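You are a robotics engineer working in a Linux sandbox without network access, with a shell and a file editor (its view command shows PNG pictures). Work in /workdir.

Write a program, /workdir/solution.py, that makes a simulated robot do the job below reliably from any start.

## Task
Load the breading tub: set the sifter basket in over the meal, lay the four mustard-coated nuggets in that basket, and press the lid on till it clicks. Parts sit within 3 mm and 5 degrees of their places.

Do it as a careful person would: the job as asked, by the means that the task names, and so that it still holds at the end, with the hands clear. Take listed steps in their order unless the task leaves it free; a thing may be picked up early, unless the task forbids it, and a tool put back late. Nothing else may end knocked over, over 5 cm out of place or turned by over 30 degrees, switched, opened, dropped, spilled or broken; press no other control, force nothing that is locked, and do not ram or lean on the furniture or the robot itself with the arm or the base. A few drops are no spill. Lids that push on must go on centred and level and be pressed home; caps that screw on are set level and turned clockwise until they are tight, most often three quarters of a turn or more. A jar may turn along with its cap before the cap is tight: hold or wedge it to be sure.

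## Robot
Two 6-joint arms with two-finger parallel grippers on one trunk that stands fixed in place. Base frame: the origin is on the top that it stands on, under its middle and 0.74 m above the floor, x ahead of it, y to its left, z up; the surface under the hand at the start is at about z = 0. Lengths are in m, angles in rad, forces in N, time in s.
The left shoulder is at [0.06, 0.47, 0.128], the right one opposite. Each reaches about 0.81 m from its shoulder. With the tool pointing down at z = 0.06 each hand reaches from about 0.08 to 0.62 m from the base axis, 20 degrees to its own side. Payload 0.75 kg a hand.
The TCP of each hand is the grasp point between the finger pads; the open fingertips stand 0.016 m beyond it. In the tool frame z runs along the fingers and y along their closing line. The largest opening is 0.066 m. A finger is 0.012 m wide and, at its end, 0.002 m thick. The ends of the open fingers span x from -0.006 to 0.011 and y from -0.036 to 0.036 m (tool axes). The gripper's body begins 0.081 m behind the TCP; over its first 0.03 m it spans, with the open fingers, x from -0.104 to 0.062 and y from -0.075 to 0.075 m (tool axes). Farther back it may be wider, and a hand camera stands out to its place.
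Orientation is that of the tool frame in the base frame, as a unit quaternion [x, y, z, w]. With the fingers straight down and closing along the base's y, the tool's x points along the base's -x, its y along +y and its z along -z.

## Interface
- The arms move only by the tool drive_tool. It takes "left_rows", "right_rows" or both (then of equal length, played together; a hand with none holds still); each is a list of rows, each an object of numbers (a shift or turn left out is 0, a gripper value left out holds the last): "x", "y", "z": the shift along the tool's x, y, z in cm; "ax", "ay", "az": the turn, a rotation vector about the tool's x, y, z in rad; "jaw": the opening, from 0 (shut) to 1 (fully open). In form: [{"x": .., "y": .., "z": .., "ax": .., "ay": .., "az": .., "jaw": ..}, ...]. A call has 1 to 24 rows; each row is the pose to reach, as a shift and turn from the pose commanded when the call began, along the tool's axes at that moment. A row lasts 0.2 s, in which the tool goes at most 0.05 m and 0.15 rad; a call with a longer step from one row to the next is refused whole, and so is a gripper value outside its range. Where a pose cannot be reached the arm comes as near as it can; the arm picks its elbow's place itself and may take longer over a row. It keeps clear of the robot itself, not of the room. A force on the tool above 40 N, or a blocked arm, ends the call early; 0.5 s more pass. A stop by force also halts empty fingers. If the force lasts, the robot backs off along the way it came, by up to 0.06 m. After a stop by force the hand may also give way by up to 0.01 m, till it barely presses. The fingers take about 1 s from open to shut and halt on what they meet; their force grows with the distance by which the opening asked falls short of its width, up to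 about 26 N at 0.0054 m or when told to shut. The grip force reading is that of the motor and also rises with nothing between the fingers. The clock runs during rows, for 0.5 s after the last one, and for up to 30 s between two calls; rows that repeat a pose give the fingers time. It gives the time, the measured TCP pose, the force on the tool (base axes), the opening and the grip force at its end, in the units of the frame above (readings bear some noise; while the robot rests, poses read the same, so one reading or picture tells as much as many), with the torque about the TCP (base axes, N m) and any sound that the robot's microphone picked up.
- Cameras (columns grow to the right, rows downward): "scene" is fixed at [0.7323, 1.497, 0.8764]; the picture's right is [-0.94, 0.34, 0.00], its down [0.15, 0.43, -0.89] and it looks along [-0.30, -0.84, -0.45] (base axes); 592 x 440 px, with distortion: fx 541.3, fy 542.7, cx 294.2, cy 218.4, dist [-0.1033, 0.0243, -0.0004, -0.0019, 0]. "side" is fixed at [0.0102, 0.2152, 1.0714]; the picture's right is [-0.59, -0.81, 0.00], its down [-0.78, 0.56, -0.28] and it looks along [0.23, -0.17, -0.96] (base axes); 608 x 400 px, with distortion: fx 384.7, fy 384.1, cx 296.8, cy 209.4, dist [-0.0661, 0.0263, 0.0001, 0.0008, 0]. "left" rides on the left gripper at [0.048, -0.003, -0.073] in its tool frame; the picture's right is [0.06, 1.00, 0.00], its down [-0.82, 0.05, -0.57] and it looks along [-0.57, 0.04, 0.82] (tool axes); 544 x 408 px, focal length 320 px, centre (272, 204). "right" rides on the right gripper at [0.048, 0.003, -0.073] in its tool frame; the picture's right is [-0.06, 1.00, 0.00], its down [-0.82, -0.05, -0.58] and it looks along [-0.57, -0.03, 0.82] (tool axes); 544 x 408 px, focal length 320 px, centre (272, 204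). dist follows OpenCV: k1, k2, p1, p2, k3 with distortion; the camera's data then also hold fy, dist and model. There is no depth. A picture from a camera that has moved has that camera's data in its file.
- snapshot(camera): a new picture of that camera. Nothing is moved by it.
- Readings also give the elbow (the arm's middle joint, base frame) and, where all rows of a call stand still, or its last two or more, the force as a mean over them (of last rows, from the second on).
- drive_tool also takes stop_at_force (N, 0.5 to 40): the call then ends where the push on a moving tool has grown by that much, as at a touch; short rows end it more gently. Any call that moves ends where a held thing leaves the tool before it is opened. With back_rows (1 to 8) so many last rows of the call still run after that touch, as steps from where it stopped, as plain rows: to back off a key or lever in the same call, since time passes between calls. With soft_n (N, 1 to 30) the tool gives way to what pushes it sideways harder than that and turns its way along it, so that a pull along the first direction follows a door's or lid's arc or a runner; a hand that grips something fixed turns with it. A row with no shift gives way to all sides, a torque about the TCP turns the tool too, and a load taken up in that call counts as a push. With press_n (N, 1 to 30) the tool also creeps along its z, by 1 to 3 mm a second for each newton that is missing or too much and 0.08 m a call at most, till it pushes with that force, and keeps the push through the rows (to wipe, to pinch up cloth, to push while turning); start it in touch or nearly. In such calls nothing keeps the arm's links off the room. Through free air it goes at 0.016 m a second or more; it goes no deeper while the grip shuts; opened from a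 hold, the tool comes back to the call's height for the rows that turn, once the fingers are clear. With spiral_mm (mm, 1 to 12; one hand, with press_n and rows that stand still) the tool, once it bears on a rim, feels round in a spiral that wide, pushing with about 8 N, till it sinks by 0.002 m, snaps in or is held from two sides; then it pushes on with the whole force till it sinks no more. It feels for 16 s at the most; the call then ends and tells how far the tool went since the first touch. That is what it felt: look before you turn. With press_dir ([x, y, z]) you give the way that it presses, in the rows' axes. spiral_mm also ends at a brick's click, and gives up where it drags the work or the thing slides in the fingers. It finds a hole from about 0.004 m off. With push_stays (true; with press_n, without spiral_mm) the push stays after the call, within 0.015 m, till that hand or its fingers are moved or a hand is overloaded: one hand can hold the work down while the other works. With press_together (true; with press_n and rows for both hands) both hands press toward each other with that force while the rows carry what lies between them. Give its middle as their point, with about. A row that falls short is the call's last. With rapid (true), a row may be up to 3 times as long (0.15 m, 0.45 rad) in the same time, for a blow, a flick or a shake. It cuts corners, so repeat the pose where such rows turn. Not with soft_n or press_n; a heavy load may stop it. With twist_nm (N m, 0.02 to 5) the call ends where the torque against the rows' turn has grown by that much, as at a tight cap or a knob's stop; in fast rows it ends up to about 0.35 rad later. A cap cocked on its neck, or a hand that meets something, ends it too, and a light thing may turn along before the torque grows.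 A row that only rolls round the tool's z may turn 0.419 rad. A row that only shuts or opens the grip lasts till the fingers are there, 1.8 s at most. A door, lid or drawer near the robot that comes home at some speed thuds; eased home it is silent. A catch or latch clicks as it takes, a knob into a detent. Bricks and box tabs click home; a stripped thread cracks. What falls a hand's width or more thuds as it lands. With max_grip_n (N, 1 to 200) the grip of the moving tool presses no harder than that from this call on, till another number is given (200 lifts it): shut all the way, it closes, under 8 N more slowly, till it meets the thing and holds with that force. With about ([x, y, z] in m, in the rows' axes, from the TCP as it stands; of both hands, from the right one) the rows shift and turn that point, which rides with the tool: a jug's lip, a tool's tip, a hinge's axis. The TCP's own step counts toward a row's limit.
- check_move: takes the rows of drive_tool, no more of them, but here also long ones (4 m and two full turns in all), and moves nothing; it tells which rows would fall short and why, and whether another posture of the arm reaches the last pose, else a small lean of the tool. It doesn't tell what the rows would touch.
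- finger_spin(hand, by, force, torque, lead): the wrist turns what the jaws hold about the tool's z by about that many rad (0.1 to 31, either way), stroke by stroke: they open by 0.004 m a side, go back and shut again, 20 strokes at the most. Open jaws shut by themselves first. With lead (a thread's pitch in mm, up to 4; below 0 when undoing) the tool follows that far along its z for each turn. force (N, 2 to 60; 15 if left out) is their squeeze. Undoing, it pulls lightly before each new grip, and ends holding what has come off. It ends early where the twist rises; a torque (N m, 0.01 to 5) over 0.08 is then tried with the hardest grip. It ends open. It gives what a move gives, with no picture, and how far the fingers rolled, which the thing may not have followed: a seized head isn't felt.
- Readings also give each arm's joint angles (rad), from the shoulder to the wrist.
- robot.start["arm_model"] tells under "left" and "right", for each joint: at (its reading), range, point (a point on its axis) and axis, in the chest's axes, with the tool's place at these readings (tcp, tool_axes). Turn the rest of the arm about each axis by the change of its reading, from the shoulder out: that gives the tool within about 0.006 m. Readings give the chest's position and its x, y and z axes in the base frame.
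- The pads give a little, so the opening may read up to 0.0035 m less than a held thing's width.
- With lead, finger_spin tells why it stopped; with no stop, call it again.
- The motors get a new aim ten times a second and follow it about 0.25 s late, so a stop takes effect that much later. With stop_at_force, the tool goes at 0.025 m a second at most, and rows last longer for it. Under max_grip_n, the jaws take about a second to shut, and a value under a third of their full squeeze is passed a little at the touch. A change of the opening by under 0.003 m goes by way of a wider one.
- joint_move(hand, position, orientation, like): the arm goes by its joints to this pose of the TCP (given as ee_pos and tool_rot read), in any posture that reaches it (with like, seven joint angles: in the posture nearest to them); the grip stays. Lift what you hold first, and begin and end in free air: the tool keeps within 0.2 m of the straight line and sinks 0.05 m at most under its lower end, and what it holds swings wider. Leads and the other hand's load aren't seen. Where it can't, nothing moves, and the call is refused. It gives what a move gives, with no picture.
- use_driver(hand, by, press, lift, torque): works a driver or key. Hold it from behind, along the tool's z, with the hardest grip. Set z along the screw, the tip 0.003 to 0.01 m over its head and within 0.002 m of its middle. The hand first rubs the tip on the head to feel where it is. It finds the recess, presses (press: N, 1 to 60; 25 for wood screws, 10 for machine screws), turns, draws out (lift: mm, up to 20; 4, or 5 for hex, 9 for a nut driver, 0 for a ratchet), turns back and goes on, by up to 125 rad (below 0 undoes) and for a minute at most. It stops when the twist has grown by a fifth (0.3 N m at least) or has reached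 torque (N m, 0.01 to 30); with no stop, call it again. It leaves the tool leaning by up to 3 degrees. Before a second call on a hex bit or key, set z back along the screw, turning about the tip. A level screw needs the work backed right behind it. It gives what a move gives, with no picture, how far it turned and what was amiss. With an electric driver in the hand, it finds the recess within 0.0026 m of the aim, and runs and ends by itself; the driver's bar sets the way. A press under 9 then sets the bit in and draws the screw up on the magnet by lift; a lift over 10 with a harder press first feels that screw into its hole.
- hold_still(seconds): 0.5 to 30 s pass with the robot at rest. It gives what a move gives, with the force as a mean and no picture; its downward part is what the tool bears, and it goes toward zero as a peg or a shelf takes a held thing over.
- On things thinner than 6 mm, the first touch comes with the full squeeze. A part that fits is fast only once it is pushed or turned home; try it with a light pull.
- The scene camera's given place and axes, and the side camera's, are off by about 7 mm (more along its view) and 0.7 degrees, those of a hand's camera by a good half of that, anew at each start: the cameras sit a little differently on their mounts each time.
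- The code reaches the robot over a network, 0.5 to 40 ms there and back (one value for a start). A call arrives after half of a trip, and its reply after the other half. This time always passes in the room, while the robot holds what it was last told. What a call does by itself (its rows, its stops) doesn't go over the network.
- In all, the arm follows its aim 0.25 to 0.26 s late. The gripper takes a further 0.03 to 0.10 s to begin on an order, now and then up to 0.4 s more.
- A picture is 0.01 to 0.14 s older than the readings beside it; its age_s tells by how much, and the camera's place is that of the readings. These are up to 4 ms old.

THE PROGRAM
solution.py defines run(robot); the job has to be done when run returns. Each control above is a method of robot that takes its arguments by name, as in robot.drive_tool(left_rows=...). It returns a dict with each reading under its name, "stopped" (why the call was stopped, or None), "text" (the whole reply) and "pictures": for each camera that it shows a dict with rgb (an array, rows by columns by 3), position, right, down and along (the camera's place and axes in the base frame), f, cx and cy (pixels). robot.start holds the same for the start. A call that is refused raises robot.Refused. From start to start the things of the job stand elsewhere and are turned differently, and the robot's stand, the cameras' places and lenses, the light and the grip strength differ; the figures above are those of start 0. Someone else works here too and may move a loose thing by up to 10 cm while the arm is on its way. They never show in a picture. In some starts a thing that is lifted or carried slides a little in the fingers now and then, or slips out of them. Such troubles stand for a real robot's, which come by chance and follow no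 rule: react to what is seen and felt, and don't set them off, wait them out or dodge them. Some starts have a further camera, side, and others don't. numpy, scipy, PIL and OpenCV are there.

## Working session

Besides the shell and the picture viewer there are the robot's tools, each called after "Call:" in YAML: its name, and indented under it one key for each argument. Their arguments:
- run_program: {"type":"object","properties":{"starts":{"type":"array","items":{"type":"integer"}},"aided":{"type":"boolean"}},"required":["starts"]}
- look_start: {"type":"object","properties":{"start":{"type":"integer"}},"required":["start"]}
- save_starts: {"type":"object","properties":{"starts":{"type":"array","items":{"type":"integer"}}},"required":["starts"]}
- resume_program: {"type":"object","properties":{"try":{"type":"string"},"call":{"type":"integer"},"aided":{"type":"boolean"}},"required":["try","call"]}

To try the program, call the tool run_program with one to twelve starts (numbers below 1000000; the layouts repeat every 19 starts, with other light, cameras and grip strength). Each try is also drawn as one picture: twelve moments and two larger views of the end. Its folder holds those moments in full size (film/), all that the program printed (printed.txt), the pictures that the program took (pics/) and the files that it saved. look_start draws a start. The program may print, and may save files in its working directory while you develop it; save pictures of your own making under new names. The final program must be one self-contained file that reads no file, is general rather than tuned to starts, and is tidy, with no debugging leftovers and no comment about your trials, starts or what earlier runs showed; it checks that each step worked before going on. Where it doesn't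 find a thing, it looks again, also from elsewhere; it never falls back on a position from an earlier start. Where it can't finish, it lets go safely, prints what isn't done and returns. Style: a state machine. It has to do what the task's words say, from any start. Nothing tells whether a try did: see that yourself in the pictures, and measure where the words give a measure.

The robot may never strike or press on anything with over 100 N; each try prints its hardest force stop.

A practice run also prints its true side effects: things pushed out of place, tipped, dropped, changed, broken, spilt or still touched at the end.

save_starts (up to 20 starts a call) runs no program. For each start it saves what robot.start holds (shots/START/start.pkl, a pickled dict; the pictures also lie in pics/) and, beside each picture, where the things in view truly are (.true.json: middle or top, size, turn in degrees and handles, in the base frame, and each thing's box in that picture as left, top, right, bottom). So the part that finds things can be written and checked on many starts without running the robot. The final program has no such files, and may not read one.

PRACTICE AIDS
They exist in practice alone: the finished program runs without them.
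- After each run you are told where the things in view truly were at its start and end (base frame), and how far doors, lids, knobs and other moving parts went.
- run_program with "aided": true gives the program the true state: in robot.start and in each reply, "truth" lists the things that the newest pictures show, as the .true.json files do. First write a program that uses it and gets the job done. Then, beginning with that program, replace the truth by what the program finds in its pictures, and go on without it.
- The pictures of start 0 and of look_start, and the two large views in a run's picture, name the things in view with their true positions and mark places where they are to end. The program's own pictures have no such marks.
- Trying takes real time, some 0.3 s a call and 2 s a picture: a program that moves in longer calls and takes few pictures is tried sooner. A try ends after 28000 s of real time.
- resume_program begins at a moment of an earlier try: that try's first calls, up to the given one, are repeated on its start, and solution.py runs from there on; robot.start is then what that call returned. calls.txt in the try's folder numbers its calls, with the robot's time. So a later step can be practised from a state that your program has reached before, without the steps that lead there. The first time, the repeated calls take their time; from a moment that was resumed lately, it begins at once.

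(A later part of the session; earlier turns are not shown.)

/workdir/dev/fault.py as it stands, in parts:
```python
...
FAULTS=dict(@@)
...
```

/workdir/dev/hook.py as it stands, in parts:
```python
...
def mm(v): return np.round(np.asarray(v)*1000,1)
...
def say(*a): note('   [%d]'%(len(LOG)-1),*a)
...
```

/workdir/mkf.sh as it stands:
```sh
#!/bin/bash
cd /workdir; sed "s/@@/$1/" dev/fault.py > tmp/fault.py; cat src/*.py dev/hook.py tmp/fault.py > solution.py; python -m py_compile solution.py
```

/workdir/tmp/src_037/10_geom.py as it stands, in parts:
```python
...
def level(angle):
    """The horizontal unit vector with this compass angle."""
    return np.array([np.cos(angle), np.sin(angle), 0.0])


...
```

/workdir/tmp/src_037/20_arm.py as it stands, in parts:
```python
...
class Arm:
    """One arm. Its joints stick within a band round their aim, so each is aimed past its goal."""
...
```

```bash
cd /workdir && for s in 2021 1911 2016 1903 1907 1915; do echo "== $s"; sed -n '/^SET_LID/,$p' runs/045_start$s/trace.txt | grep -v "press \[" | cut -c1-150; done | head -230
```

```text
== 2021
SET_LID t=129 cpu 19
   [26] watch_tub basket [362.1  11.2  36.1] tilt 0.6 s0.93 n609
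   [26] watched [361.4  11.7  -2. ] tilt 0.6 27
   [27] lid seen [  8.   -2.7 133.1] tilt 2.1 s0.90 true [ 10.  -3. 131.] 1
   [28] lid seen [  1.6   0.4 110.3] tilt 0.6 s0.96 true [  2.   0. 109.] 1
   [29] lid seen [-0.5  0.6 98.3] tilt 0.3 s0.96 true [ 0.  0. 96.] 1
   [30] lid seen [-0.4 -0.6 98. ] tilt 0.1 s0.95 true [ 1. -1. 96.] 1
   [31] lid seen [-0.2 -0.2 85.9] tilt 0.2 s0.95 true [ 0. -1. 84.] 1
   [31] lower left short 0.0 miss [1.4 0.7 0.8] [ 1.5 -1.5  1.5]
   [31] shifted [-4.1  0.7  0. ] [-2.7  1.4  0.8]
   [32] true [-3.  0. 85.] 1
PRESS_LID t=160 cpu 22
   [32] heard None stopped stopped in row 3 (left hand): the force on the tool passed its limit at 40 N (the readings are from after the stop); the co
!! PRESS_LID: the lid didn't click
RECOVER t=173 cpu 22
SET_LID t=179 cpu 22
   [33] watch_tub basket [361.4  11.9  36.3] tilt 0.5 s0.91 n600
   [33] watched [360.7  12.5  -1.7] tilt 0.5 26
   [34] lid seen [  8.2  -1.1 134.9] tilt 0.9 s0.87 true [  9.  -1. 135.] 0
   [35] lid seen [  0.7   1.3 108.1] tilt 0.1 s0.95 true [  1.   1. 107.] 1
   [36] lid seen [-0.6  0.6 99.7] tilt 0.6 s0.96 true [ 0.  0. 98.] 1
   [37] lid seen [ 1.2  0.6 92.8] tilt 0.3 s0.96 true [ 2.  0. 92.] 1
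   [38] lid seen [ 0.9  0.6 96.1] tilt 0.3 s0.96 true [ 1.  0. 95.] 0
   [39] lid seen [-0.  -1.2 85.9] tilt 0.1 s0.96 true [ 0. -1. 85.] 1
PRESS_LID t=197 cpu 24
   [39] heard snap stopped None
ASSESS t=208 cpu 24
   [40] tub [351.   10.4  -0.7] 0.00 ['basket', 'lid'] [ 0.7 -0.9 -0.6] tilt 1.5 true [ 1.  0. 38.] 0 laid []
WITHDRAW t=212 cpu 31
== 1911
SET_LID t=160 cpu 52
   [26] watch_tub basket [ 174.7 -103.5   34.3] tilt 2.5 s0.89 n585
   [26] watched [ 173.4 -102.6   -3.6] tilt 2.5 23
   [27] lid seen [-15.3  12.2 125.2] tilt 2.5 s0.82 true [-16.  10. 123.] 2
   [28] lid seen [ -0.6  -3.2 108.8] tilt 0.4 s0.94 true [ -1.  -4. 110.] 0
   [29] lid seen [  0.2  -1.9 106.5] tilt 0.3 s0.94 true [  0.  -3. 108.] 0
   [30] lid seen [ -0.   -0.4 100.6] tilt 0.1 s0.87 true [ -1.  -1. 102.] 0
   [31] lid seen [-0.2 -0.2 95.6] tilt 0.1 s0.94 true [-1. -1. 97.] 0
   [32] lid seen [ 0.2  0.3 86.8] tilt 0.2 s0.93 true [ 0. -1. 88.] 0
   [32] lower left short 3.4 miss [ 0.1 -0.2  3.4] [-1.1  5.   2.9]
   [32] shifted [ 3. -3.  0.] [ 3.1 -3.2  3.4]
   [33] true [ 3. -4. 91.] 0
PRESS_LID t=193 cpu 57
   [33] heard None stopped stopped in row 3 (left hand): the force on the tool passed its limit at 42 N (the readings are from after the stop); the co
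!! PRESS_LID: the lid didn't click
RECOVER t=205 cpu 57
SET_LID t=211 cpu 57
   [34] watch_tub basket [ 174.2 -107.2   30.7] tilt 2.3 s0.88 n579
   [34] watched [ 172.8 -106.6   -7.3] tilt 2.3 26
   [35] lid seen [-14.5   9.2 128.4] tilt 2.2 s0.80 true [-15.   7. 126.] 2
   [36] lid seen [  0.7   1.7 103.8] tilt 0.6 s0.96 true [  0.   1. 105.] 1
   [37] lid seen [  0.5  -0.4 102.3] tilt 0.5 s0.86 true [ -1.  -1. 103.] 0
   [38] lid seen [ 1.2 -0.1 96.1] tilt 0.4 s0.93 true [ 0. -1. 96.] 1
   [39] lid seen [-0.7 -1.8 97.2] tilt 0.1 s0.92 true [-2. -3. 97.] 1
   [40] lid seen [ 0.6  0.3 94.7] tilt 0.1 s0.93 true [-1.  0. 95.] 1
   [41] lid seen [ 1.5  0.1 88. ] tilt 0.2 s0.89 true [ 0. -1. 88.] 1
   [42] lid seen [ 1.1  0.4 86.6] tilt 0.1 s0.93 true [ 0.  0. 87.] 1
PRESS_LID t=239 cpu 65
   [42] heard snap stopped None
ASSESS t=249 cpu 65
   [43] tub [180.5 -94.   -2.4] 0.00 ['basket', 'lid'] [-0.1 -0.1 -0.5] tilt 2.3 true [ 0.  0. 38.] 0 laid []
WITHDRAW t=258 cpu 72
== 2016
SET_LID t=109 cpu 16
   [26] watch_tub basket [ 297.9 -121.4   23.9] tilt 4.6 s0.90 n589
   [26] watched [ 295.8 -120.4  -14. ] tilt 4.6 28
   [27] lid seen [-14.9  -4.7 129.7] tilt 0.8 s0.97 true [-15.  -6. 127.] 1
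   [28] lid seen [ -2.4   0.1 106. ] tilt 0.9 s0.97 true [ -2.   0. 103.] 1
   [29] lid seen [ -2.2   0.1 105.3] tilt 0.4 s0.96 true [ -2.   0. 105.] 0
   [30] lid seen [  1.3   0.4 103.2] tilt 0.6 s0.96 true [  2.   1. 101.] 1
   [31] lid seen [  0.1   0.4 100.7] tilt 0.1 s0.97 true [  1.   0. 100.] 0
   [32] lid seen [ 1.6 -0.6 97.7] tilt 0.3 s0.96 true [ 2.  0. 97.] 0
   [33] lid seen [ 0.6  0.5 96.2] tilt 0.1 s0.96 true [ 1.  1. 95.] 1
   [34] lid seen [ 0.3 -0.3 86. ] tilt 0.4 s0.96 true [ 0.  0. 85.] 0
   [34] lower left short 4.8 miss [ 1.2 -2.8  4.8] [ 3.2 -6.5  5.4]
   [34] shifted [-4.1 -0.7  0. ] [-2.9 -3.5  4.8]
   [35] true [-3. -3. 88.] 1
PRESS_LID t=143 cpu 18
   [35] heard None stopped stopped in row 3 (left hand): the force on the tool passed its limit at 41 N (the readings are from after the stop); the co
!! PRESS_LID: the lid didn't click
RECOVER t=156 cpu 18
SET_LID t=163 cpu 18
   [36] watch_tub basket [ 299.7 -121.8   23.2] tilt 4.5 s0.90 n587
   [36] watched [ 297.8 -120.9  -14.7] tilt 4.5 29
   [37] lid seen [-16.5  -6.  131.7] tilt 2.5 s0.96 true [-17.  -8. 126.] 3
   [38] lid seen [ -0.9  -0.6 106.3] tilt 0.2 s0.96 true [ -1.  -1. 105.] 1
   [39] lid seen [ -0.3  -0.2 101.7] tilt 0.3 s0.96 true [  0.  -1. 101.] 1
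   [40] lid seen [ 0.  -1.1 97.9] tilt 0.2 s0.96 true [ 0. -1. 97.] 0
   [41] lid seen [ 0.2 -0.9 85.7] tilt 0.3 s0.96 true [ 0. -1. 85.] 0
PRESS_LID t=181 cpu 20
   [41] heard snap stopped None
ASSESS t=194 cpu 20
   [42] tub [ 302.3 -120.8   -1.4] 0.00 ['basket', 'lid'] [-1.  -1.  -0.7] tilt 3.7 true [-1. -1. 38.] 0 laid []
WITHDRAW t=201 cpu 27
== 1903
SET_LID t=147 cpu 22
   [36] watch_tub basket [ 395.7 -111.1   48.2] tilt 2.6 s0.89 n584
   [36] watched [ 396.8 -110.1   10.3] tilt 2.6 23
   [37] lid seen [ 11.2  13.4 130.9] tilt 2.1 s0.87 true [ 12.  11. 129.] 2
   [38] lid seen [  0.3   0.5 108.6] tilt 0.4 s0.82 true [  1.   0. 109.] 1
   [39] lid seen [ -0.2  -2.1 100.6] tilt 0.4 s0.84 true [  0.  -2. 100.] 1
   [40] lid seen [ -0.8  -1.2 105.8] tilt 0.3 s0.92 true [  0.  -1. 106.] 1
   [41] lid seen [-1.7 -0.9 90.7] tilt 0.8 s0.91 true [-1. -1. 90.] 1
   [42] lid seen [-2.1 -1.  97.5] tilt 0.3 s0.88 true [-1. -1. 98.] 0
   [43] lid seen [-0.2 -1.5 84.1] tilt 0.4 s0.93 true [ 0.  0. 85.] 0
   [43] lower left short 6.3 miss [ 1.5 -1.5  6.3] [ 2.5 -4.   9. ]
   [43] shifted [ 4.1 -1.   0. ] [ 5.6 -2.5  6.3]
   [44] true [ 6. -3. 92.] 0
PRESS_LID t=182 cpu 31
   [44] heard None stopped stopped in row 3 (left hand): the force on the tool passed its limit at 41 N (the readings are from after the stop); the co
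!! PRESS_LID: the lid didn't click
RECOVER t=194 cpu 31
SET_LID t=201 cpu 31
   [45] watch_tub basket [ 395.6 -112.6   46.9] tilt 2.3 s0.89 n586
   [45] watched [ 396.6 -111.7    8.9] tilt 2.3 23
   [46] lid seen [ 11.8  13.2 130.1] tilt 3.6 s0.85 true [ 13.  10. 122.] 4
   [47] lid seen [  1.3  -0.6 104.9] tilt 0.3 s0.86 true [  1.  -1. 104.] 1
   [48] lid seen [  0.1   0.1 101.1] tilt 0.2 s0.86 true [  0.  -1. 101.] 1
   [49] lid seen [-0.3  0.2 96.8] tilt 0.1 s0.87 true [ 0.  0. 96.] 0
   [50] lid seen [-0.4 -0.1 85. ] tilt 0.3 s0.92 true [ 0.  0. 85.] 0
PRESS_LID t=223 cpu 38
   [50] heard snap stopped None
ASSESS t=235 cpu 38
   [51] tub [ 395.2 -111.9   -1.2] 0.00 ['lid', 'basket'] [ 0.5 -0.5 -0.8] tilt 2.6 true [ 0. -1. 38.] 0 laid []
WITHDRAW t=242 cpu 44
== 1907
SET_LID t=103 cpu 17
   [25] watch_tub basket [361.1  10.7  36.8] tilt 0.4 s0.89 n584
   [25] watched [361.2  12.3  -1.2] tilt 0.4 25
   [26] lid seen [ 11.6  -2.5 129.6] tilt 2.7 s0.74 true [ 13.  -2. 126.] 2
   [27] lid seen [  1.    2.1 106.6] tilt 0.3 s0.94 true [  2.   2. 107.] 0
   [28] lid seen [  0.1  -0.4 108.1] tilt 0.1 s0.94 true [  1.  -1. 108.] 1
   [29] lid seen [ -0.3   0.5 100.8] tilt 0.1 s0.91 true [  1.  -1. 100.] 1
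   [30] lid seen [-0.8 -0.5 98. ] tilt 0.1 s0.96 true [ 0. -2. 98.] 0
   [31] lid seen [-0.   0.2 85.8] tilt 0.3 s0.96 true [ 0.  0. 85.] 1
   [31] lower left short 0.0 miss [ 1.8 -1.   1.4] [ 2.8 -4.3  6.3]
   [31] shifted [ 4.2 -0.2  0. ] [ 6.  -1.2  1.4]
   [32] true [ 5. -1. 82.] 3
PRESS_LID t=132 cpu 22
   [32] heard None stopped stopped in row 2 (left hand): the force on the tool passed its limit at 40 N (the readings are from after the stop); the co
!! PRESS_LID: the lid didn't click
RECOVER t=144 cpu 22
SET_LID t=151 cpu 22
   [33] watch_tub basket [361.5  11.1  37.3] tilt 0.4 s0.89 n581
   [33] watched [361.6  12.6  -0.7] tilt 0.4 25
   [34] lid seen [ 13.2  -2.7 128.4] tilt 3.3 s0.75 true [ 14.  -3. 124.] 3
   [35] lid seen [  1.2   0.8 107.4] tilt 0.4 s0.94 true [  1.   0. 108.] 0
   [36] lid seen [-0.1  0.8 98.8] tilt 0.3 s0.90 true [ 0.  0. 99.] 1
   [37] lid seen [ 0.2 -0.2 94.6] tilt 0.1 s0.95 true [ 0. -1. 95.] 0
   [38] lid seen [-0.1 -0.7 86.2] tilt 0.2 s0.96 true [ 0. -1. 86.] 0
PRESS_LID t=169 cpu 25
   [38] heard snap stopped None
ASSESS t=182 cpu 25
   [39] tub [352.3  15.   -1.9] 0.00 ['basket', 'lid'] [-0.3 -1.7 -0.4] tilt 0.8 true [-1. -2. 38.] 0 laid []
WITHDRAW t=186 cpu 32
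== 1915
SET_LID t=106 cpu 16
   [23] watch_tub basket [342.6 -96.6  38.8] tilt 1.6 s0.90 n590
   [23] watched [343.4 -97.8   0.8] tilt 1.6 26
   [24] lid seen [ 11.   -4.6 128.4] tilt 2.2 s0.85 true [ 10.  -6. 123.] 3
   [25] lid seen [ -1.2  -0.3 104.8] tilt 0.5 s0.90 true [ -1.   0. 104.] 1
   [26] lid seen [ -1.5  -0.7 100.8] tilt 0.1 s0.94 true [-1. -1. 99.] 1
   [27] lid seen [ -1.4  -0.7 101.5] tilt 0.1 s0.93 true [ -1.  -1. 100.] 1
   [28] lid seen [ -0.4  -2.2 103.7] tilt 0.7 s0.92 true [  0.  -2. 102.] 1
   [29] lid seen [ 0.8  0.8 99.9] tilt 0.1 s0.92 true [ 1.  1. 98.] 1
   [30] lid seen [ 0.4  0.2 96.6] tilt 0.3 s0.93 true [ 1.  0. 95.] 0
   [31] lid seen [ 0.3 -0.1 86.1] tilt 0.1 s0.96 true [ 0. -1. 85.] 1
   [31] lower left short 5.6 miss [-0.8 -1.1  5.6] [-0.5 -0.2  5.5]
   [31] shifted [3.3 2.6 0. ] [2.5 1.5 5.6]
   [32] true [ 2.  0. 91.] 0
PRESS_LID t=142 cpu 21
!! PRESS_LID: the lid didn't click
RECOVER t=156 cpu 21
SET_LID t=162 cpu 21
   [33] watch_tub basket [343.1 -95.6  38.8] tilt 1.7 s0.90 n593
   [33] watched [343.9 -96.9   0.8] tilt 1.7 26
   [34] lid seen [  8.8  -4.4 127.9] tilt 0.9 s0.81 true [  9.  -5. 129.] 0
   [35] lid seen [ -1.   -2.6 107.6] tilt 0.4 s0.90 true [ -1.  -2. 107.] 1
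   [36] lid seen [  1.3  -0.2 111.2] tilt 0.3 s0.88 true [  1.   0. 111.] 1
   [37] lid seen [  1.7   0.9 109.6] tilt 0.1 s0.86 true [  2.   0. 110.] 0
   [38] lid seen [ -0.7  -0.1 107.2] tilt 0.2 s0.90 true [  0.   0. 107.] 0
   [39] lid seen [-1.   0.4 99. ] tilt 0.7 s0.93 true [-1.  0. 98.] 1
   [40] lid seen [ 0.5 -0.3 98.7] tilt 0.1 s0.93 true [ 0.  0. 98.] 1
   [41] lid seen [ 0.8 -0.9 98.1] tilt 0.3 s0.93 true [ 1. -1. 97.] 1
   [42] lid seen [-0.3 -1.  86.2] tilt 0.1 s0.95 true [-1. -1. 85.] 1
PRESS_LID t=191 cpu 30
   [42] heard snap stopped None
ASSESS t=203 cpu 30
   [43] tub [339.7 -96.5  -2.7] 0.00 ['lid', 'basket'] [ 0.1  0.7 -0.7] tilt 2.2 true [ 0.  0. 38.] 0 laid []
WITHDRAW t=211 cpu 37
```

```bash
cd /workdir && cat >> dev/fault.py <<'EOF'
_route=Arm.route
def route(arm,position,frame,speed):
    f=sys._getframe(1)
    if TAG[0]=='set_lid' and f.f_code.co_name=='servo' and f.f_locals['touching'] and FAULTS.get('offland'):
        s=FAULTS.pop('offland')*level(np.random.rand()*6.28); position=position+s; say('landing off by',mm(s))
    return _route(arm,position,frame,speed)
Arm.route=route
EOF
./mkf.sh "nonuggets=1,offland=0.003"
```

```text
(no output)
```

Call:
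run_program:
  starts: [2021,1911,1904,1905,1909,1913,1917,1918]
  aided: true

```text
start 2021: the program ran to its end; ended at 185 s after 147 calls; force stops 0; side effects: none; picture: runs/046_start2021/film.png
truly, at the start (base frame, m): breading tub middle [0.351, 0.019, 0.046], turned -80.0 degrees; sifter basket middle [0.336, 0.231, 0.032], turned 177.0 degrees; mustard-coated catfish nugget middle [0.348, -0.208, 0.016], turned 32.0 degrees; mustard-coated catfish nugget middle [0.15, -0.121, 0.011], turned 46.0 degrees; mustard-coated catfish nugget middle [0.236, -0.319, 0.011], turned -175.0 degrees; mustard-coated catfish nugget middle [0.49, -0.232, 0.011], turned -180.0 degrees; breading tub lid middle [0.315, 0.483, 0.028], turned -111.0 degrees; square glass dish middle [0.355, -0.255, 0.014], turned -90.0 degrees; breading tub leaflet middle [0.601, 0.097, 0.133], turned -97.0 degrees; green drying board middle [0.342, 0.359, 0.004], turned -92.0 degrees
truly, at the end (base frame, m): breading tub middle [0.353, 0.019, 0.046], turned -81.0 degrees; sifter basket middle [0.353, 0.018, 0.062], turned 150.0 degrees; mustard-coated catfish nugget middle [0.348, -0.208, 0.016], turned 32.0 degrees; mustard-coated catfish nugget middle [0.15, -0.121, 0.011], turned 46.0 degrees; mustard-coated catfish nugget middle [0.236, -0.319, 0.011], turned -175.0 degrees; mustard-coated catfish nugget middle [0.49, -0.232, 0.011], turned -180.0 degrees; breading tub lid middle [0.353, 0.019, 0.104], turned -170.0 degrees; green drying board middle [0.342, 0.359, 0.004], turned -92.0 degrees; square glass dish middle [0.355, -0.255, 0.014], turned -90.0 degrees; breading tub leaflet middle [0.601, 0.097, 0.133], turned -97.0 degrees
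[6 t=40] TAKE_BASKET: the fingers missed the basket's knob
pictures 39 cpu 27

start 1911: the program ran to its end; ended at 222 s after 133 calls; force stops 0; side effects: none; picture: runs/046_start1911/film.png
truly, at the start (base frame, m): breading tub middle [0.191, -0.105, 0.046], turned -66.0 degrees; sifter basket middle [0.343, 0.152, 0.032], turned -94.0 degrees; mustard-coated catfish nugget middle [0.442, -0.202, 0.011], turned -130.0 degrees; mustard-coated catfish nugget middle [0.19, -0.353, 0.011], turned 134.0 degrees; mustard-coated catfish nugget middle [0.413, -0.071, 0.011], turned 164.0 degrees; mustard-coated catfish nugget middle [0.493, -0.403, 0.011], turned 89.0 degrees; breading tub lid middle [0.314, 0.419, 0.027], turned 60.0 degrees; green drying board middle [0.35, 0.257, 0.004], turned -94.0 degrees; square glass dish middle [0.355, -0.355, 0.014], turned -90.0 degrees; breading tub leaflet middle [0.607, -0.123, 0.133], turned -87.0 degrees
truly, at the end (base frame, m): breading tub middle [0.192, -0.108, 0.046], turned -66.0 degrees; sifter basket middle [0.192, -0.109, 0.062], turned -125.0 degrees; mustard-coated catfish nugget middle [0.442, -0.202, 0.011], turned -130.0 degrees; mustard-coated catfish nugget middle [0.19, -0.353, 0.011], turned 134.0 degrees; mustard-coated catfish nugget middle [0.413, -0.071, 0.011], turned 164.0 degrees; mustard-coated catfish nugget middle [0.493, -0.403, 0.011], turned 89.0 degrees; breading tub lid middle [0.192, -0.108, 0.104], turned -9.0 degrees; square glass dish middle [0.355, -0.355, 0.014], turned -90.0 degrees; green drying board middle [0.35, 0.257, 0.004], turned -94.0 degrees; breading tub leaflet middle [0.607, -0.123, 0.133], turned -87.0 degrees
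pictures 37 cpu 67

start 1904: the program ran to its end; ended at 165 s after 129 calls; force stops 0; side effects: none; picture: runs/046_start1904/film.png
truly, at the start (base frame, m): breading tub middle [0.208, -0.096, 0.046], turned -154.0 degrees; sifter basket middle [0.317, 0.171, 0.032], turned 25.0 degrees; mustard-coated catfish nugget middle [0.346, -0.402, 0.016], turned -102.0 degrees; mustard-coated catfish nugget middle [0.49, -0.365, 0.011], turned 126.0 degrees; mustard-coated catfish nugget middle [0.458, -0.096, 0.011], turned 3.0 degrees; mustard-coated catfish nugget middle [0.221, -0.297, 0.011], turned -73.0 degrees; breading tub lid middle [0.419, 0.457, 0.027], turned 30.0 degrees; square glass dish middle [0.355, -0.355, 0.014], turned -90.0 degrees; green drying board middle [0.369, 0.284, 0.004], turned -94.0 degrees; breading tub leaflet middle [0.617, -0.083, 0.133], turned -89.0 degrees
truly, at the end (base frame, m): breading tub middle [0.208, -0.091, 0.046], turned -154.0 degrees; sifter basket middle [0.208, -0.092, 0.062], turned -6.0 degrees; mustard-coated catfish nugget middle [0.346, -0.402, 0.016], turned -102.0 degrees; mustard-coated catfish nugget middle [0.49, -0.365, 0.011], turned 126.0 degrees; mustard-coated catfish nugget middle [0.458, -0.096, 0.011], turned 3.0 degrees; mustard-coated catfish nugget middle [0.221, -0.297, 0.011], turned -73.0 degrees; breading tub lid middle [0.208, -0.091, 0.104], turned -46.0 degrees; square glass dish middle [0.355, -0.355, 0.014], turned -90.0 degrees; green drying board middle [0.369, 0.284, 0.004], turned -94.0 degrees; breading tub leaflet middle [0.617, -0.083, 0.133], turned -89.0 degrees
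pictures 37 cpu 24

start 1905: the program ran to its end; ended at 158 s after 116 calls; force stops 0; side effects: none; picture: runs/046_start1905/film.png
truly, at the start (base frame, m): breading tub middle [0.355, -0.095, 0.046], turned -90.0 degrees; sifter basket middle [0.308, 0.122, 0.032], turned 91.0 degrees; mustard-coated catfish nugget middle [0.326, -0.225, 0.011], turned 73.0 degrees; mustard-coated catfish nugget middle [0.502, -0.506, 0.011], turned -167.0 degrees; mustard-coated catfish nugget middle [0.291, -0.319, 0.016], turned 41.0 degrees; mustard-coated catfish nugget middle [0.311, -0.5, 0.011], turned -160.0 degrees; breading tub lid middle [0.281, 0.382, 0.027], turned 54.0 degrees; green drying board middle [0.351, 0.247, 0.004], turned -87.0 degrees; breading tub leaflet middle [0.599, -0.118, 0.133], turned -90.0 degrees; square glass dish middle [0.355, -0.355, 0.014], turned -90.0 degrees
truly, at the end (base frame, m): breading tub middle [0.355, -0.093, 0.046], turned -90.0 degrees; sifter basket middle [0.355, -0.094, 0.062], turned 63.0 degrees; mustard-coated catfish nugget middle [0.326, -0.225, 0.011], turned 73.0 degrees; mustard-coated catfish nugget middle [0.502, -0.506, 0.011], turned -167.0 degrees; mustard-coated catfish nugget middle [0.291, -0.319, 0.016], turned 41.0 degrees; mustard-coated catfish nugget middle [0.311, -0.5, 0.011], turned -160.0 degrees; breading tub lid middle [0.355, -0.093, 0.104], turned -3.0 degrees; square glass dish middle [0.355, -0.355, 0.014], turned -90.0 degrees; green drying board middle [0.351, 0.247, 0.004], turned -87.0 degrees; breading tub leaflet middle [0.599, -0.118, 0.133], turned -90.0 degrees
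pictures 30 cpu 26

start 1909: the program ran to its end; ended at 156 s after 120 calls; force stops 0; side effects: none; picture: runs/046_start1909/film.png
truly, at the start (base frame, m): breading tub middle [0.299, -0.031, 0.046], turned -177.0 degrees; sifter basket middle [0.258, 0.168, 0.032], turned -95.0 degrees; mustard-coated catfish nugget middle [0.495, -0.28, 0.011], turned 36.0 degrees; mustard-coated catfish nugget middle [0.365, -0.38, 0.016], turned 94.0 degrees; mustard-coated catfish nugget middle [0.26, -0.178, 0.011], turned -61.0 degrees; mustard-coated catfish nugget middle [0.202, -0.309, 0.011], turned 165.0 degrees; breading tub lid middle [0.318, 0.442, 0.028], turned -48.0 degrees; square glass dish middle [0.355, -0.305, 0.014], turned -90.0 degrees; green drying board middle [0.355, 0.29, 0.004], turned -90.0 degrees; breading tub leaflet middle [0.602, 0.017, 0.133], turned -90.0 degrees
truly, at the end (base frame, m): breading tub middle [0.299, -0.029, 0.046], turned -177.0 degrees; sifter basket middle [0.297, -0.029, 0.062], turned -101.0 degrees; mustard-coated catfish nugget middle [0.495, -0.28, 0.011], turned 36.0 degrees; mustard-coated catfish nugget middle [0.365, -0.38, 0.016], turned 94.0 degrees; mustard-coated catfish nugget middle [0.26, -0.178, 0.011], turned -61.0 degrees; mustard-coated catfish nugget middle [0.202, -0.309, 0.011], turned 165.0 degrees; breading tub lid middle [0.299, -0.029, 0.104], turned -108.0 degrees; square glass dish middle [0.355, -0.305, 0.014], turned -90.0 degrees; green drying board middle [0.355, 0.29, 0.004], turned -90.0 degrees
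pictures 32 cpu 23

start 1913: the program ran to its end; ended at 155 s after 118 calls; force stops 0; side effects: none; picture: runs/046_start1913/film.png
truly, at the start (base frame, m): breading tub middle [0.264, 0.024, 0.046], turned -178.0 degrees; sifter basket middle [0.232, 0.269, 0.031], turned 0.0 degrees; mustard-coated catfish nugget middle [0.284, -0.108, 0.011], turned -80.0 degrees; mustard-coated catfish nugget middle [0.221, -0.324, 0.011], turned 159.0 degrees; mustard-coated catfish nugget middle [0.411, 0.04, 0.011], turned -76.0 degrees; mustard-coated catfish nugget middle [0.325, -0.386, 0.011], turned 59.0 degrees; breading tub lid middle [0.343, 0.49, 0.028], turned 11.0 degrees; green drying board middle [0.347, 0.345, 0.004], turned -90.0 degrees; square glass dish middle [0.355, -0.255, 0.014], turned -90.0 degrees; breading tub leaflet middle [0.607, -0.099, 0.133], turned -89.0 degrees
truly, at the end (base frame, m): breading tub middle [0.265, 0.023, 0.046], turned -178.0 degrees; sifter basket middle [0.265, 0.023, 0.062], turned -15.0 degrees; mustard-coated catfish nugget middle [0.284, -0.108, 0.011], turned -80.0 degrees; mustard-coated catfish nugget middle [0.221, -0.324, 0.011], turned 159.0 degrees; mustard-coated catfish nugget middle [0.411, 0.04, 0.011], turned -76.0 degrees; mustard-coated catfish nugget middle [0.325, -0.386, 0.011], turned 59.0 degrees; breading tub lid middle [0.265, 0.023, 0.104], turned -60.0 degrees; green drying board middle [0.347, 0.345, 0.004], turned -90.0 degrees; square glass dish middle [0.355, -0.255, 0.014], turned -90.0 degrees; breading tub leaflet middle [0.607, -0.099, 0.133], turned -89.0 degrees
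pictures 34 cpu 27

start 1917: the program ran to its end; ended at 158 s after 125 calls; force stops 0; side effects: none; picture: runs/046_start1917/film.png
truly, at the start (base frame, m): breading tub middle [0.257, -0.101, 0.046], turned 12.0 degrees; sifter basket middle [0.318, 0.125, 0.032], turned 8.0 degrees; mustard-coated catfish nugget middle [0.405, -0.383, 0.016], turned 84.0 degrees; mustard-coated catfish nugget middle [0.469, -0.473, 0.011], turned 157.0 degrees; mustard-coated catfish nugget middle [0.3, -0.348, 0.016], turned 95.0 degrees; mustard-coated catfish nugget middle [0.485, -0.382, 0.011], turned 90.0 degrees; breading tub lid middle [0.301, 0.398, 0.028], turned 92.0 degrees; square glass dish middle [0.353, -0.366, 0.014], turned -91.0 degrees; green drying board middle [0.336, 0.267, 0.004], turned -80.0 degrees; breading tub leaflet middle [0.612, -0.042, 0.133], turned -95.0 degrees
truly, at the end (base frame, m): breading tub middle [0.258, -0.098, 0.046], turned 12.0 degrees; sifter basket middle [0.257, -0.098, 0.062], turned -5.0 degrees; mustard-coated catfish nugget middle [0.405, -0.383, 0.016], turned 84.0 degrees; mustard-coated catfish nugget middle [0.469, -0.473, 0.011], turned 157.0 degrees; mustard-coated catfish nugget middle [0.3, -0.348, 0.016], turned 95.0 degrees; mustard-coated catfish nugget middle [0.485, -0.382, 0.011], turned 90.0 degrees; breading tub lid middle [0.258, -0.098, 0.104], turned 44.0 degrees; square glass dish middle [0.353, -0.366, 0.014], turned -91.0 degrees; green drying board middle [0.336, 0.267, 0.004], turned -80.0 degrees
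pictures 36 cpu 21

start 1918: the program ran to its end; ended at 155 s after 112 calls; force stops 0; side effects: none; picture: runs/046_start1918/film.png
truly, at the start (base frame, m): breading tub middle [0.313, -0.029, 0.046], turned 4.0 degrees; sifter basket middle [0.304, 0.234, 0.032], turned -93.0 degrees; mustard-coated catfish nugget middle [0.177, -0.283, 0.011], turned -177.0 degrees; mustard-coated catfish nugget middle [0.181, -0.15, 0.011], turned 170.0 degrees; mustard-coated catfish nugget middle [0.367, -0.233, 0.016], turned 0.0 degrees; mustard-coated catfish nugget middle [0.443, -0.295, 0.011], turned 34.0 degrees; breading tub lid middle [0.348, 0.53, 0.027], turned -39.0 degrees; green drying board middle [0.309, 0.339, 0.004], turned -93.0 degrees; square glass dish middle [0.305, -0.255, 0.014], turned -90.0 degrees; breading tub leaflet middle [0.555, 0.015, 0.133], turned -87.0 degrees
truly, at the end (base frame, m): breading tub middle [0.311, -0.026, 0.046], turned 4.0 degrees; sifter basket middle [0.312, -0.027, 0.062], turned -107.0 degrees; mustard-coated catfish nugget middle [0.177, -0.283, 0.011], turned -177.0 degrees; mustard-coated catfish nugget middle [0.181, -0.15, 0.011], turned 170.0 degrees; mustard-coated catfish nugget middle [0.367, -0.233, 0.016], turned 0.0 degrees; mustard-coated catfish nugget middle [0.443, -0.295, 0.011], turned 34.0 degrees; breading tub lid middle [0.311, -0.026, 0.104], turned -108.0 degrees; green drying board middle [0.309, 0.339, 0.004], turned -93.0 degrees; square glass dish middle [0.305, -0.255, 0.014], turned -90.0 degrees
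pictures 29 cpu 28
```

```bash
cd /workdir && for s in 2021 1911 1904 1905 1909 1913 1917 1918; do echo "== $s"; sed -n '/landing off/,$p' runs/046_start$s/trace.txt | cut -c1-130 | awk '/press \[/{l=$0;next} {if(l){print l;l=""} print}'; done | head -150
```

```text
== 2021
   [35] landing off by [ 2.6 -1.5  0. ]
   [36] lid seen [ 1.1 -2.6 84.4] tilt 0.3 s0.96 true [ 1. -3. 84.] 1
   [37] lid seen [ 0.6 -1.  85.5] tilt 0.6 s0.94 true [ 0.  0. 85.] 0
PRESS_LID t=154 cpu 20
   [37] press [350.8  15.8 115.3] [ 1.1 -3.9 18.2]
   [37] heard snap stopped None
   [37] press [350.7  15.8 114.3] [ 0.3 -1.3 -4.8]
ASSESS t=169 cpu 20
   [38] tub [354.3  13.7  -0.4] 0.00 ['basket', 'lid'] [ 0.6 -0.5 -0.6] tilt 1.4 true [ 0. -1. 38.] 0 laid []
WITHDRAW t=174 cpu 27
== 1911
   [33] landing off by [1.7 2.5 0. ]
   [34] lid seen [ 1.1  1.7 84.1] tilt 0.2 s0.94 true [ 0.  1. 86.] 0
   [35] lid seen [ 1.2  0.1 84.3] tilt 0.1 s0.85 true [ 0. -1. 85.] 0
PRESS_LID t=189 cpu 59
   [35] press [ 188.4 -113.7  120.2] [-0.3  8.1 15.7]
   [35] heard snap stopped None
   [35] press [ 189.2 -114.5  119.1] [ 0.2 -0.4  0.9]
ASSESS t=203 cpu 59
   [36] tub [182.  -96.3  -2.6] 0.00 ['lid', 'basket'] [ 0.  -1.2 -0.5] tilt 2.5 true [ 0. -1. 38.] 0 laid []
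WITHDRAW t=211 cpu 67
== 1904
   [34] landing off by [-0.1  3.   0. ]
   [35] lid seen [ 0.1  1.  86.1] tilt 1.1 s0.96 true [ 0.  0. 85.] 1
PRESS_LID t=131 cpu 16
   [35] press [ 197.1 -107.   116.9] [ 1.6 -8.  21. ]
   [35] heard snap stopped None
   [35] press [ 197.2 -105.5  116.1] [-0.5  2.5 -6. ]
ASSESS t=146 cpu 16
   [36] tub [209.4 -92.    0. ] 0.00 ['lid', 'basket'] [-0.1 -1.  -0.6] tilt 0.4 true [ 0. -1. 38.] 0 laid []
WITHDRAW t=154 cpu 24
== 1905
   [26] landing off by [ 3. -0.  0.]
   [27] lid seen [ 1.9 -1.5 86. ] tilt 0.0 s0.94 true [ 2. -1. 84.] 1
   [28] lid seen [ 1.3 -0.6 85.9] tilt 0.1 s0.94 true [-1.  1. 85.] 1
PRESS_LID t=125 cpu 19
   [28] press [352.7 -96.8 124.4] [ 3.1 -3.7 16.6]
   [28] heard snap stopped None
   [28] press [352.4 -95.9 124.2] [ 0.5 -0.2 -5. ]
ASSESS t=141 cpu 19
   [29] tub [350.4 -93.3   0.9] 0.00 ['basket', 'lid'] [-0.5 -0.3 -0.6] tilt 1.3 true [ 0. -1. 38.] 0 laid []
WITHDRAW t=148 cpu 26
== 1909
   [27] landing off by [1.1 2.8 0. ]
   [28] lid seen [ 1.   1.3 86.1] tilt 0.3 s0.96 true [ 2.  2. 85.] 0
   [29] lid seen [ 1.6 -1.5 86.5] tilt 0.9 s0.95 true [ 2. -1. 85.] 1
   [30] lid seen [ 0.1 -1.  86.1] tilt 0.6 s0.96 true [ 0.  1. 85.] 0
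PRESS_LID t=125 cpu 17
   [30] press [303.4 -24.6 114.3] [ 4.5 -8.6 19.6]
   [30] heard snap stopped None
   [30] press [302.9 -23.6 113.4] [ 2.5 -3.9 -2.1]
ASSESS t=140 cpu 17
   [31] tub [304.1 -34.5  -1.4] 0.00 ['basket', 'lid'] [-0.7  0.1 -0.9] tilt 1.7 true [-2.  0. 38.] 0 laid []
WITHDRAW t=146 cpu 23
== 1913
   [31] landing off by [ 2.2 -2.   0. ]
   [32] lid seen [ 0.2 -1.3 86.1] tilt 0.2 s0.95 true [ 0. -1. 85.] 1
PRESS_LID t=126 cpu 19
   [32] press [265.4  20.9 114.6] [-1.8  3.7 16.6]
   [32] heard snap stopped None
   [32] press [265.1  21.6 113.7] [-0.9  2.6  4. ]
ASSESS t=138 cpu 19
   [33] tub [272.4  27.9  -2.1] 0.00 ['basket', 'lid'] [ 0.4  0.2 -0.5] tilt 1.6 true [ 0.  0. 38.] 0 laid []
WITHDRAW t=143 cpu 26
== 1917
   [30] landing off by [-1.2 -2.7  0. ]
   [31] lid seen [-0.8 -4.  91.1] tilt 0.3 s0.95 true [-1. -4. 90.] 1
   [32] lid seen [-1.2 -2.2 90.4] tilt 0.5 s0.94 true [-1. -2. 89.] 1
   [33] lid seen [-0.8 -2.  90.5] tilt 0.6 s0.95 true [-1. -2. 88.] 1
   [34] lid seen [ 1.6  0.3 86. ] tilt 0.3 s0.94 true [ 0. -1. 85.] 1
PRESS_LID t=126 cpu 14
   [34] press [260.3 -95.  119.4] [ 1.9 -5.9 16.4]
   [34] heard snap stopped None
   [34] press [260.4 -93.8 118.6] [-0.8  1.9 -2.7]
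ASSESS t=140 cpu 14
   [35] tub [ 265.4 -100.1   -2.1] 0.00 ['basket', 'lid'] [-0.6 -0.  -0.7] tilt 1.6 true [-1.  0. 38.] 0 laid []
WITHDRAW t=148 cpu 21
== 1918
   [26] landing off by [-1.8  2.4  0. ]
   [27] lid seen [-1.1  0.9 86.3] tilt 0.5 s0.97 true [ 0.  1. 85.] 1
PRESS_LID t=123 cpu 21
   [27] press [309.4 -30.3 119.8] [ 0.7 -4.1 17.1]
   [27] heard snap stopped None
   [27] press [309.7 -29.6 119.4] [ 1.5 -3.6 -6.8]
ASSESS t=138 cpu 21
   [28] tub [303.6 -29.3  -1.6] 0.00 ['lid', 'basket'] [ 0.8 -0.8 -0.8] tilt 1.7 true [ 1. -1. 38.] 0 laid []
WITHDRAW t=144 cpu 28
```

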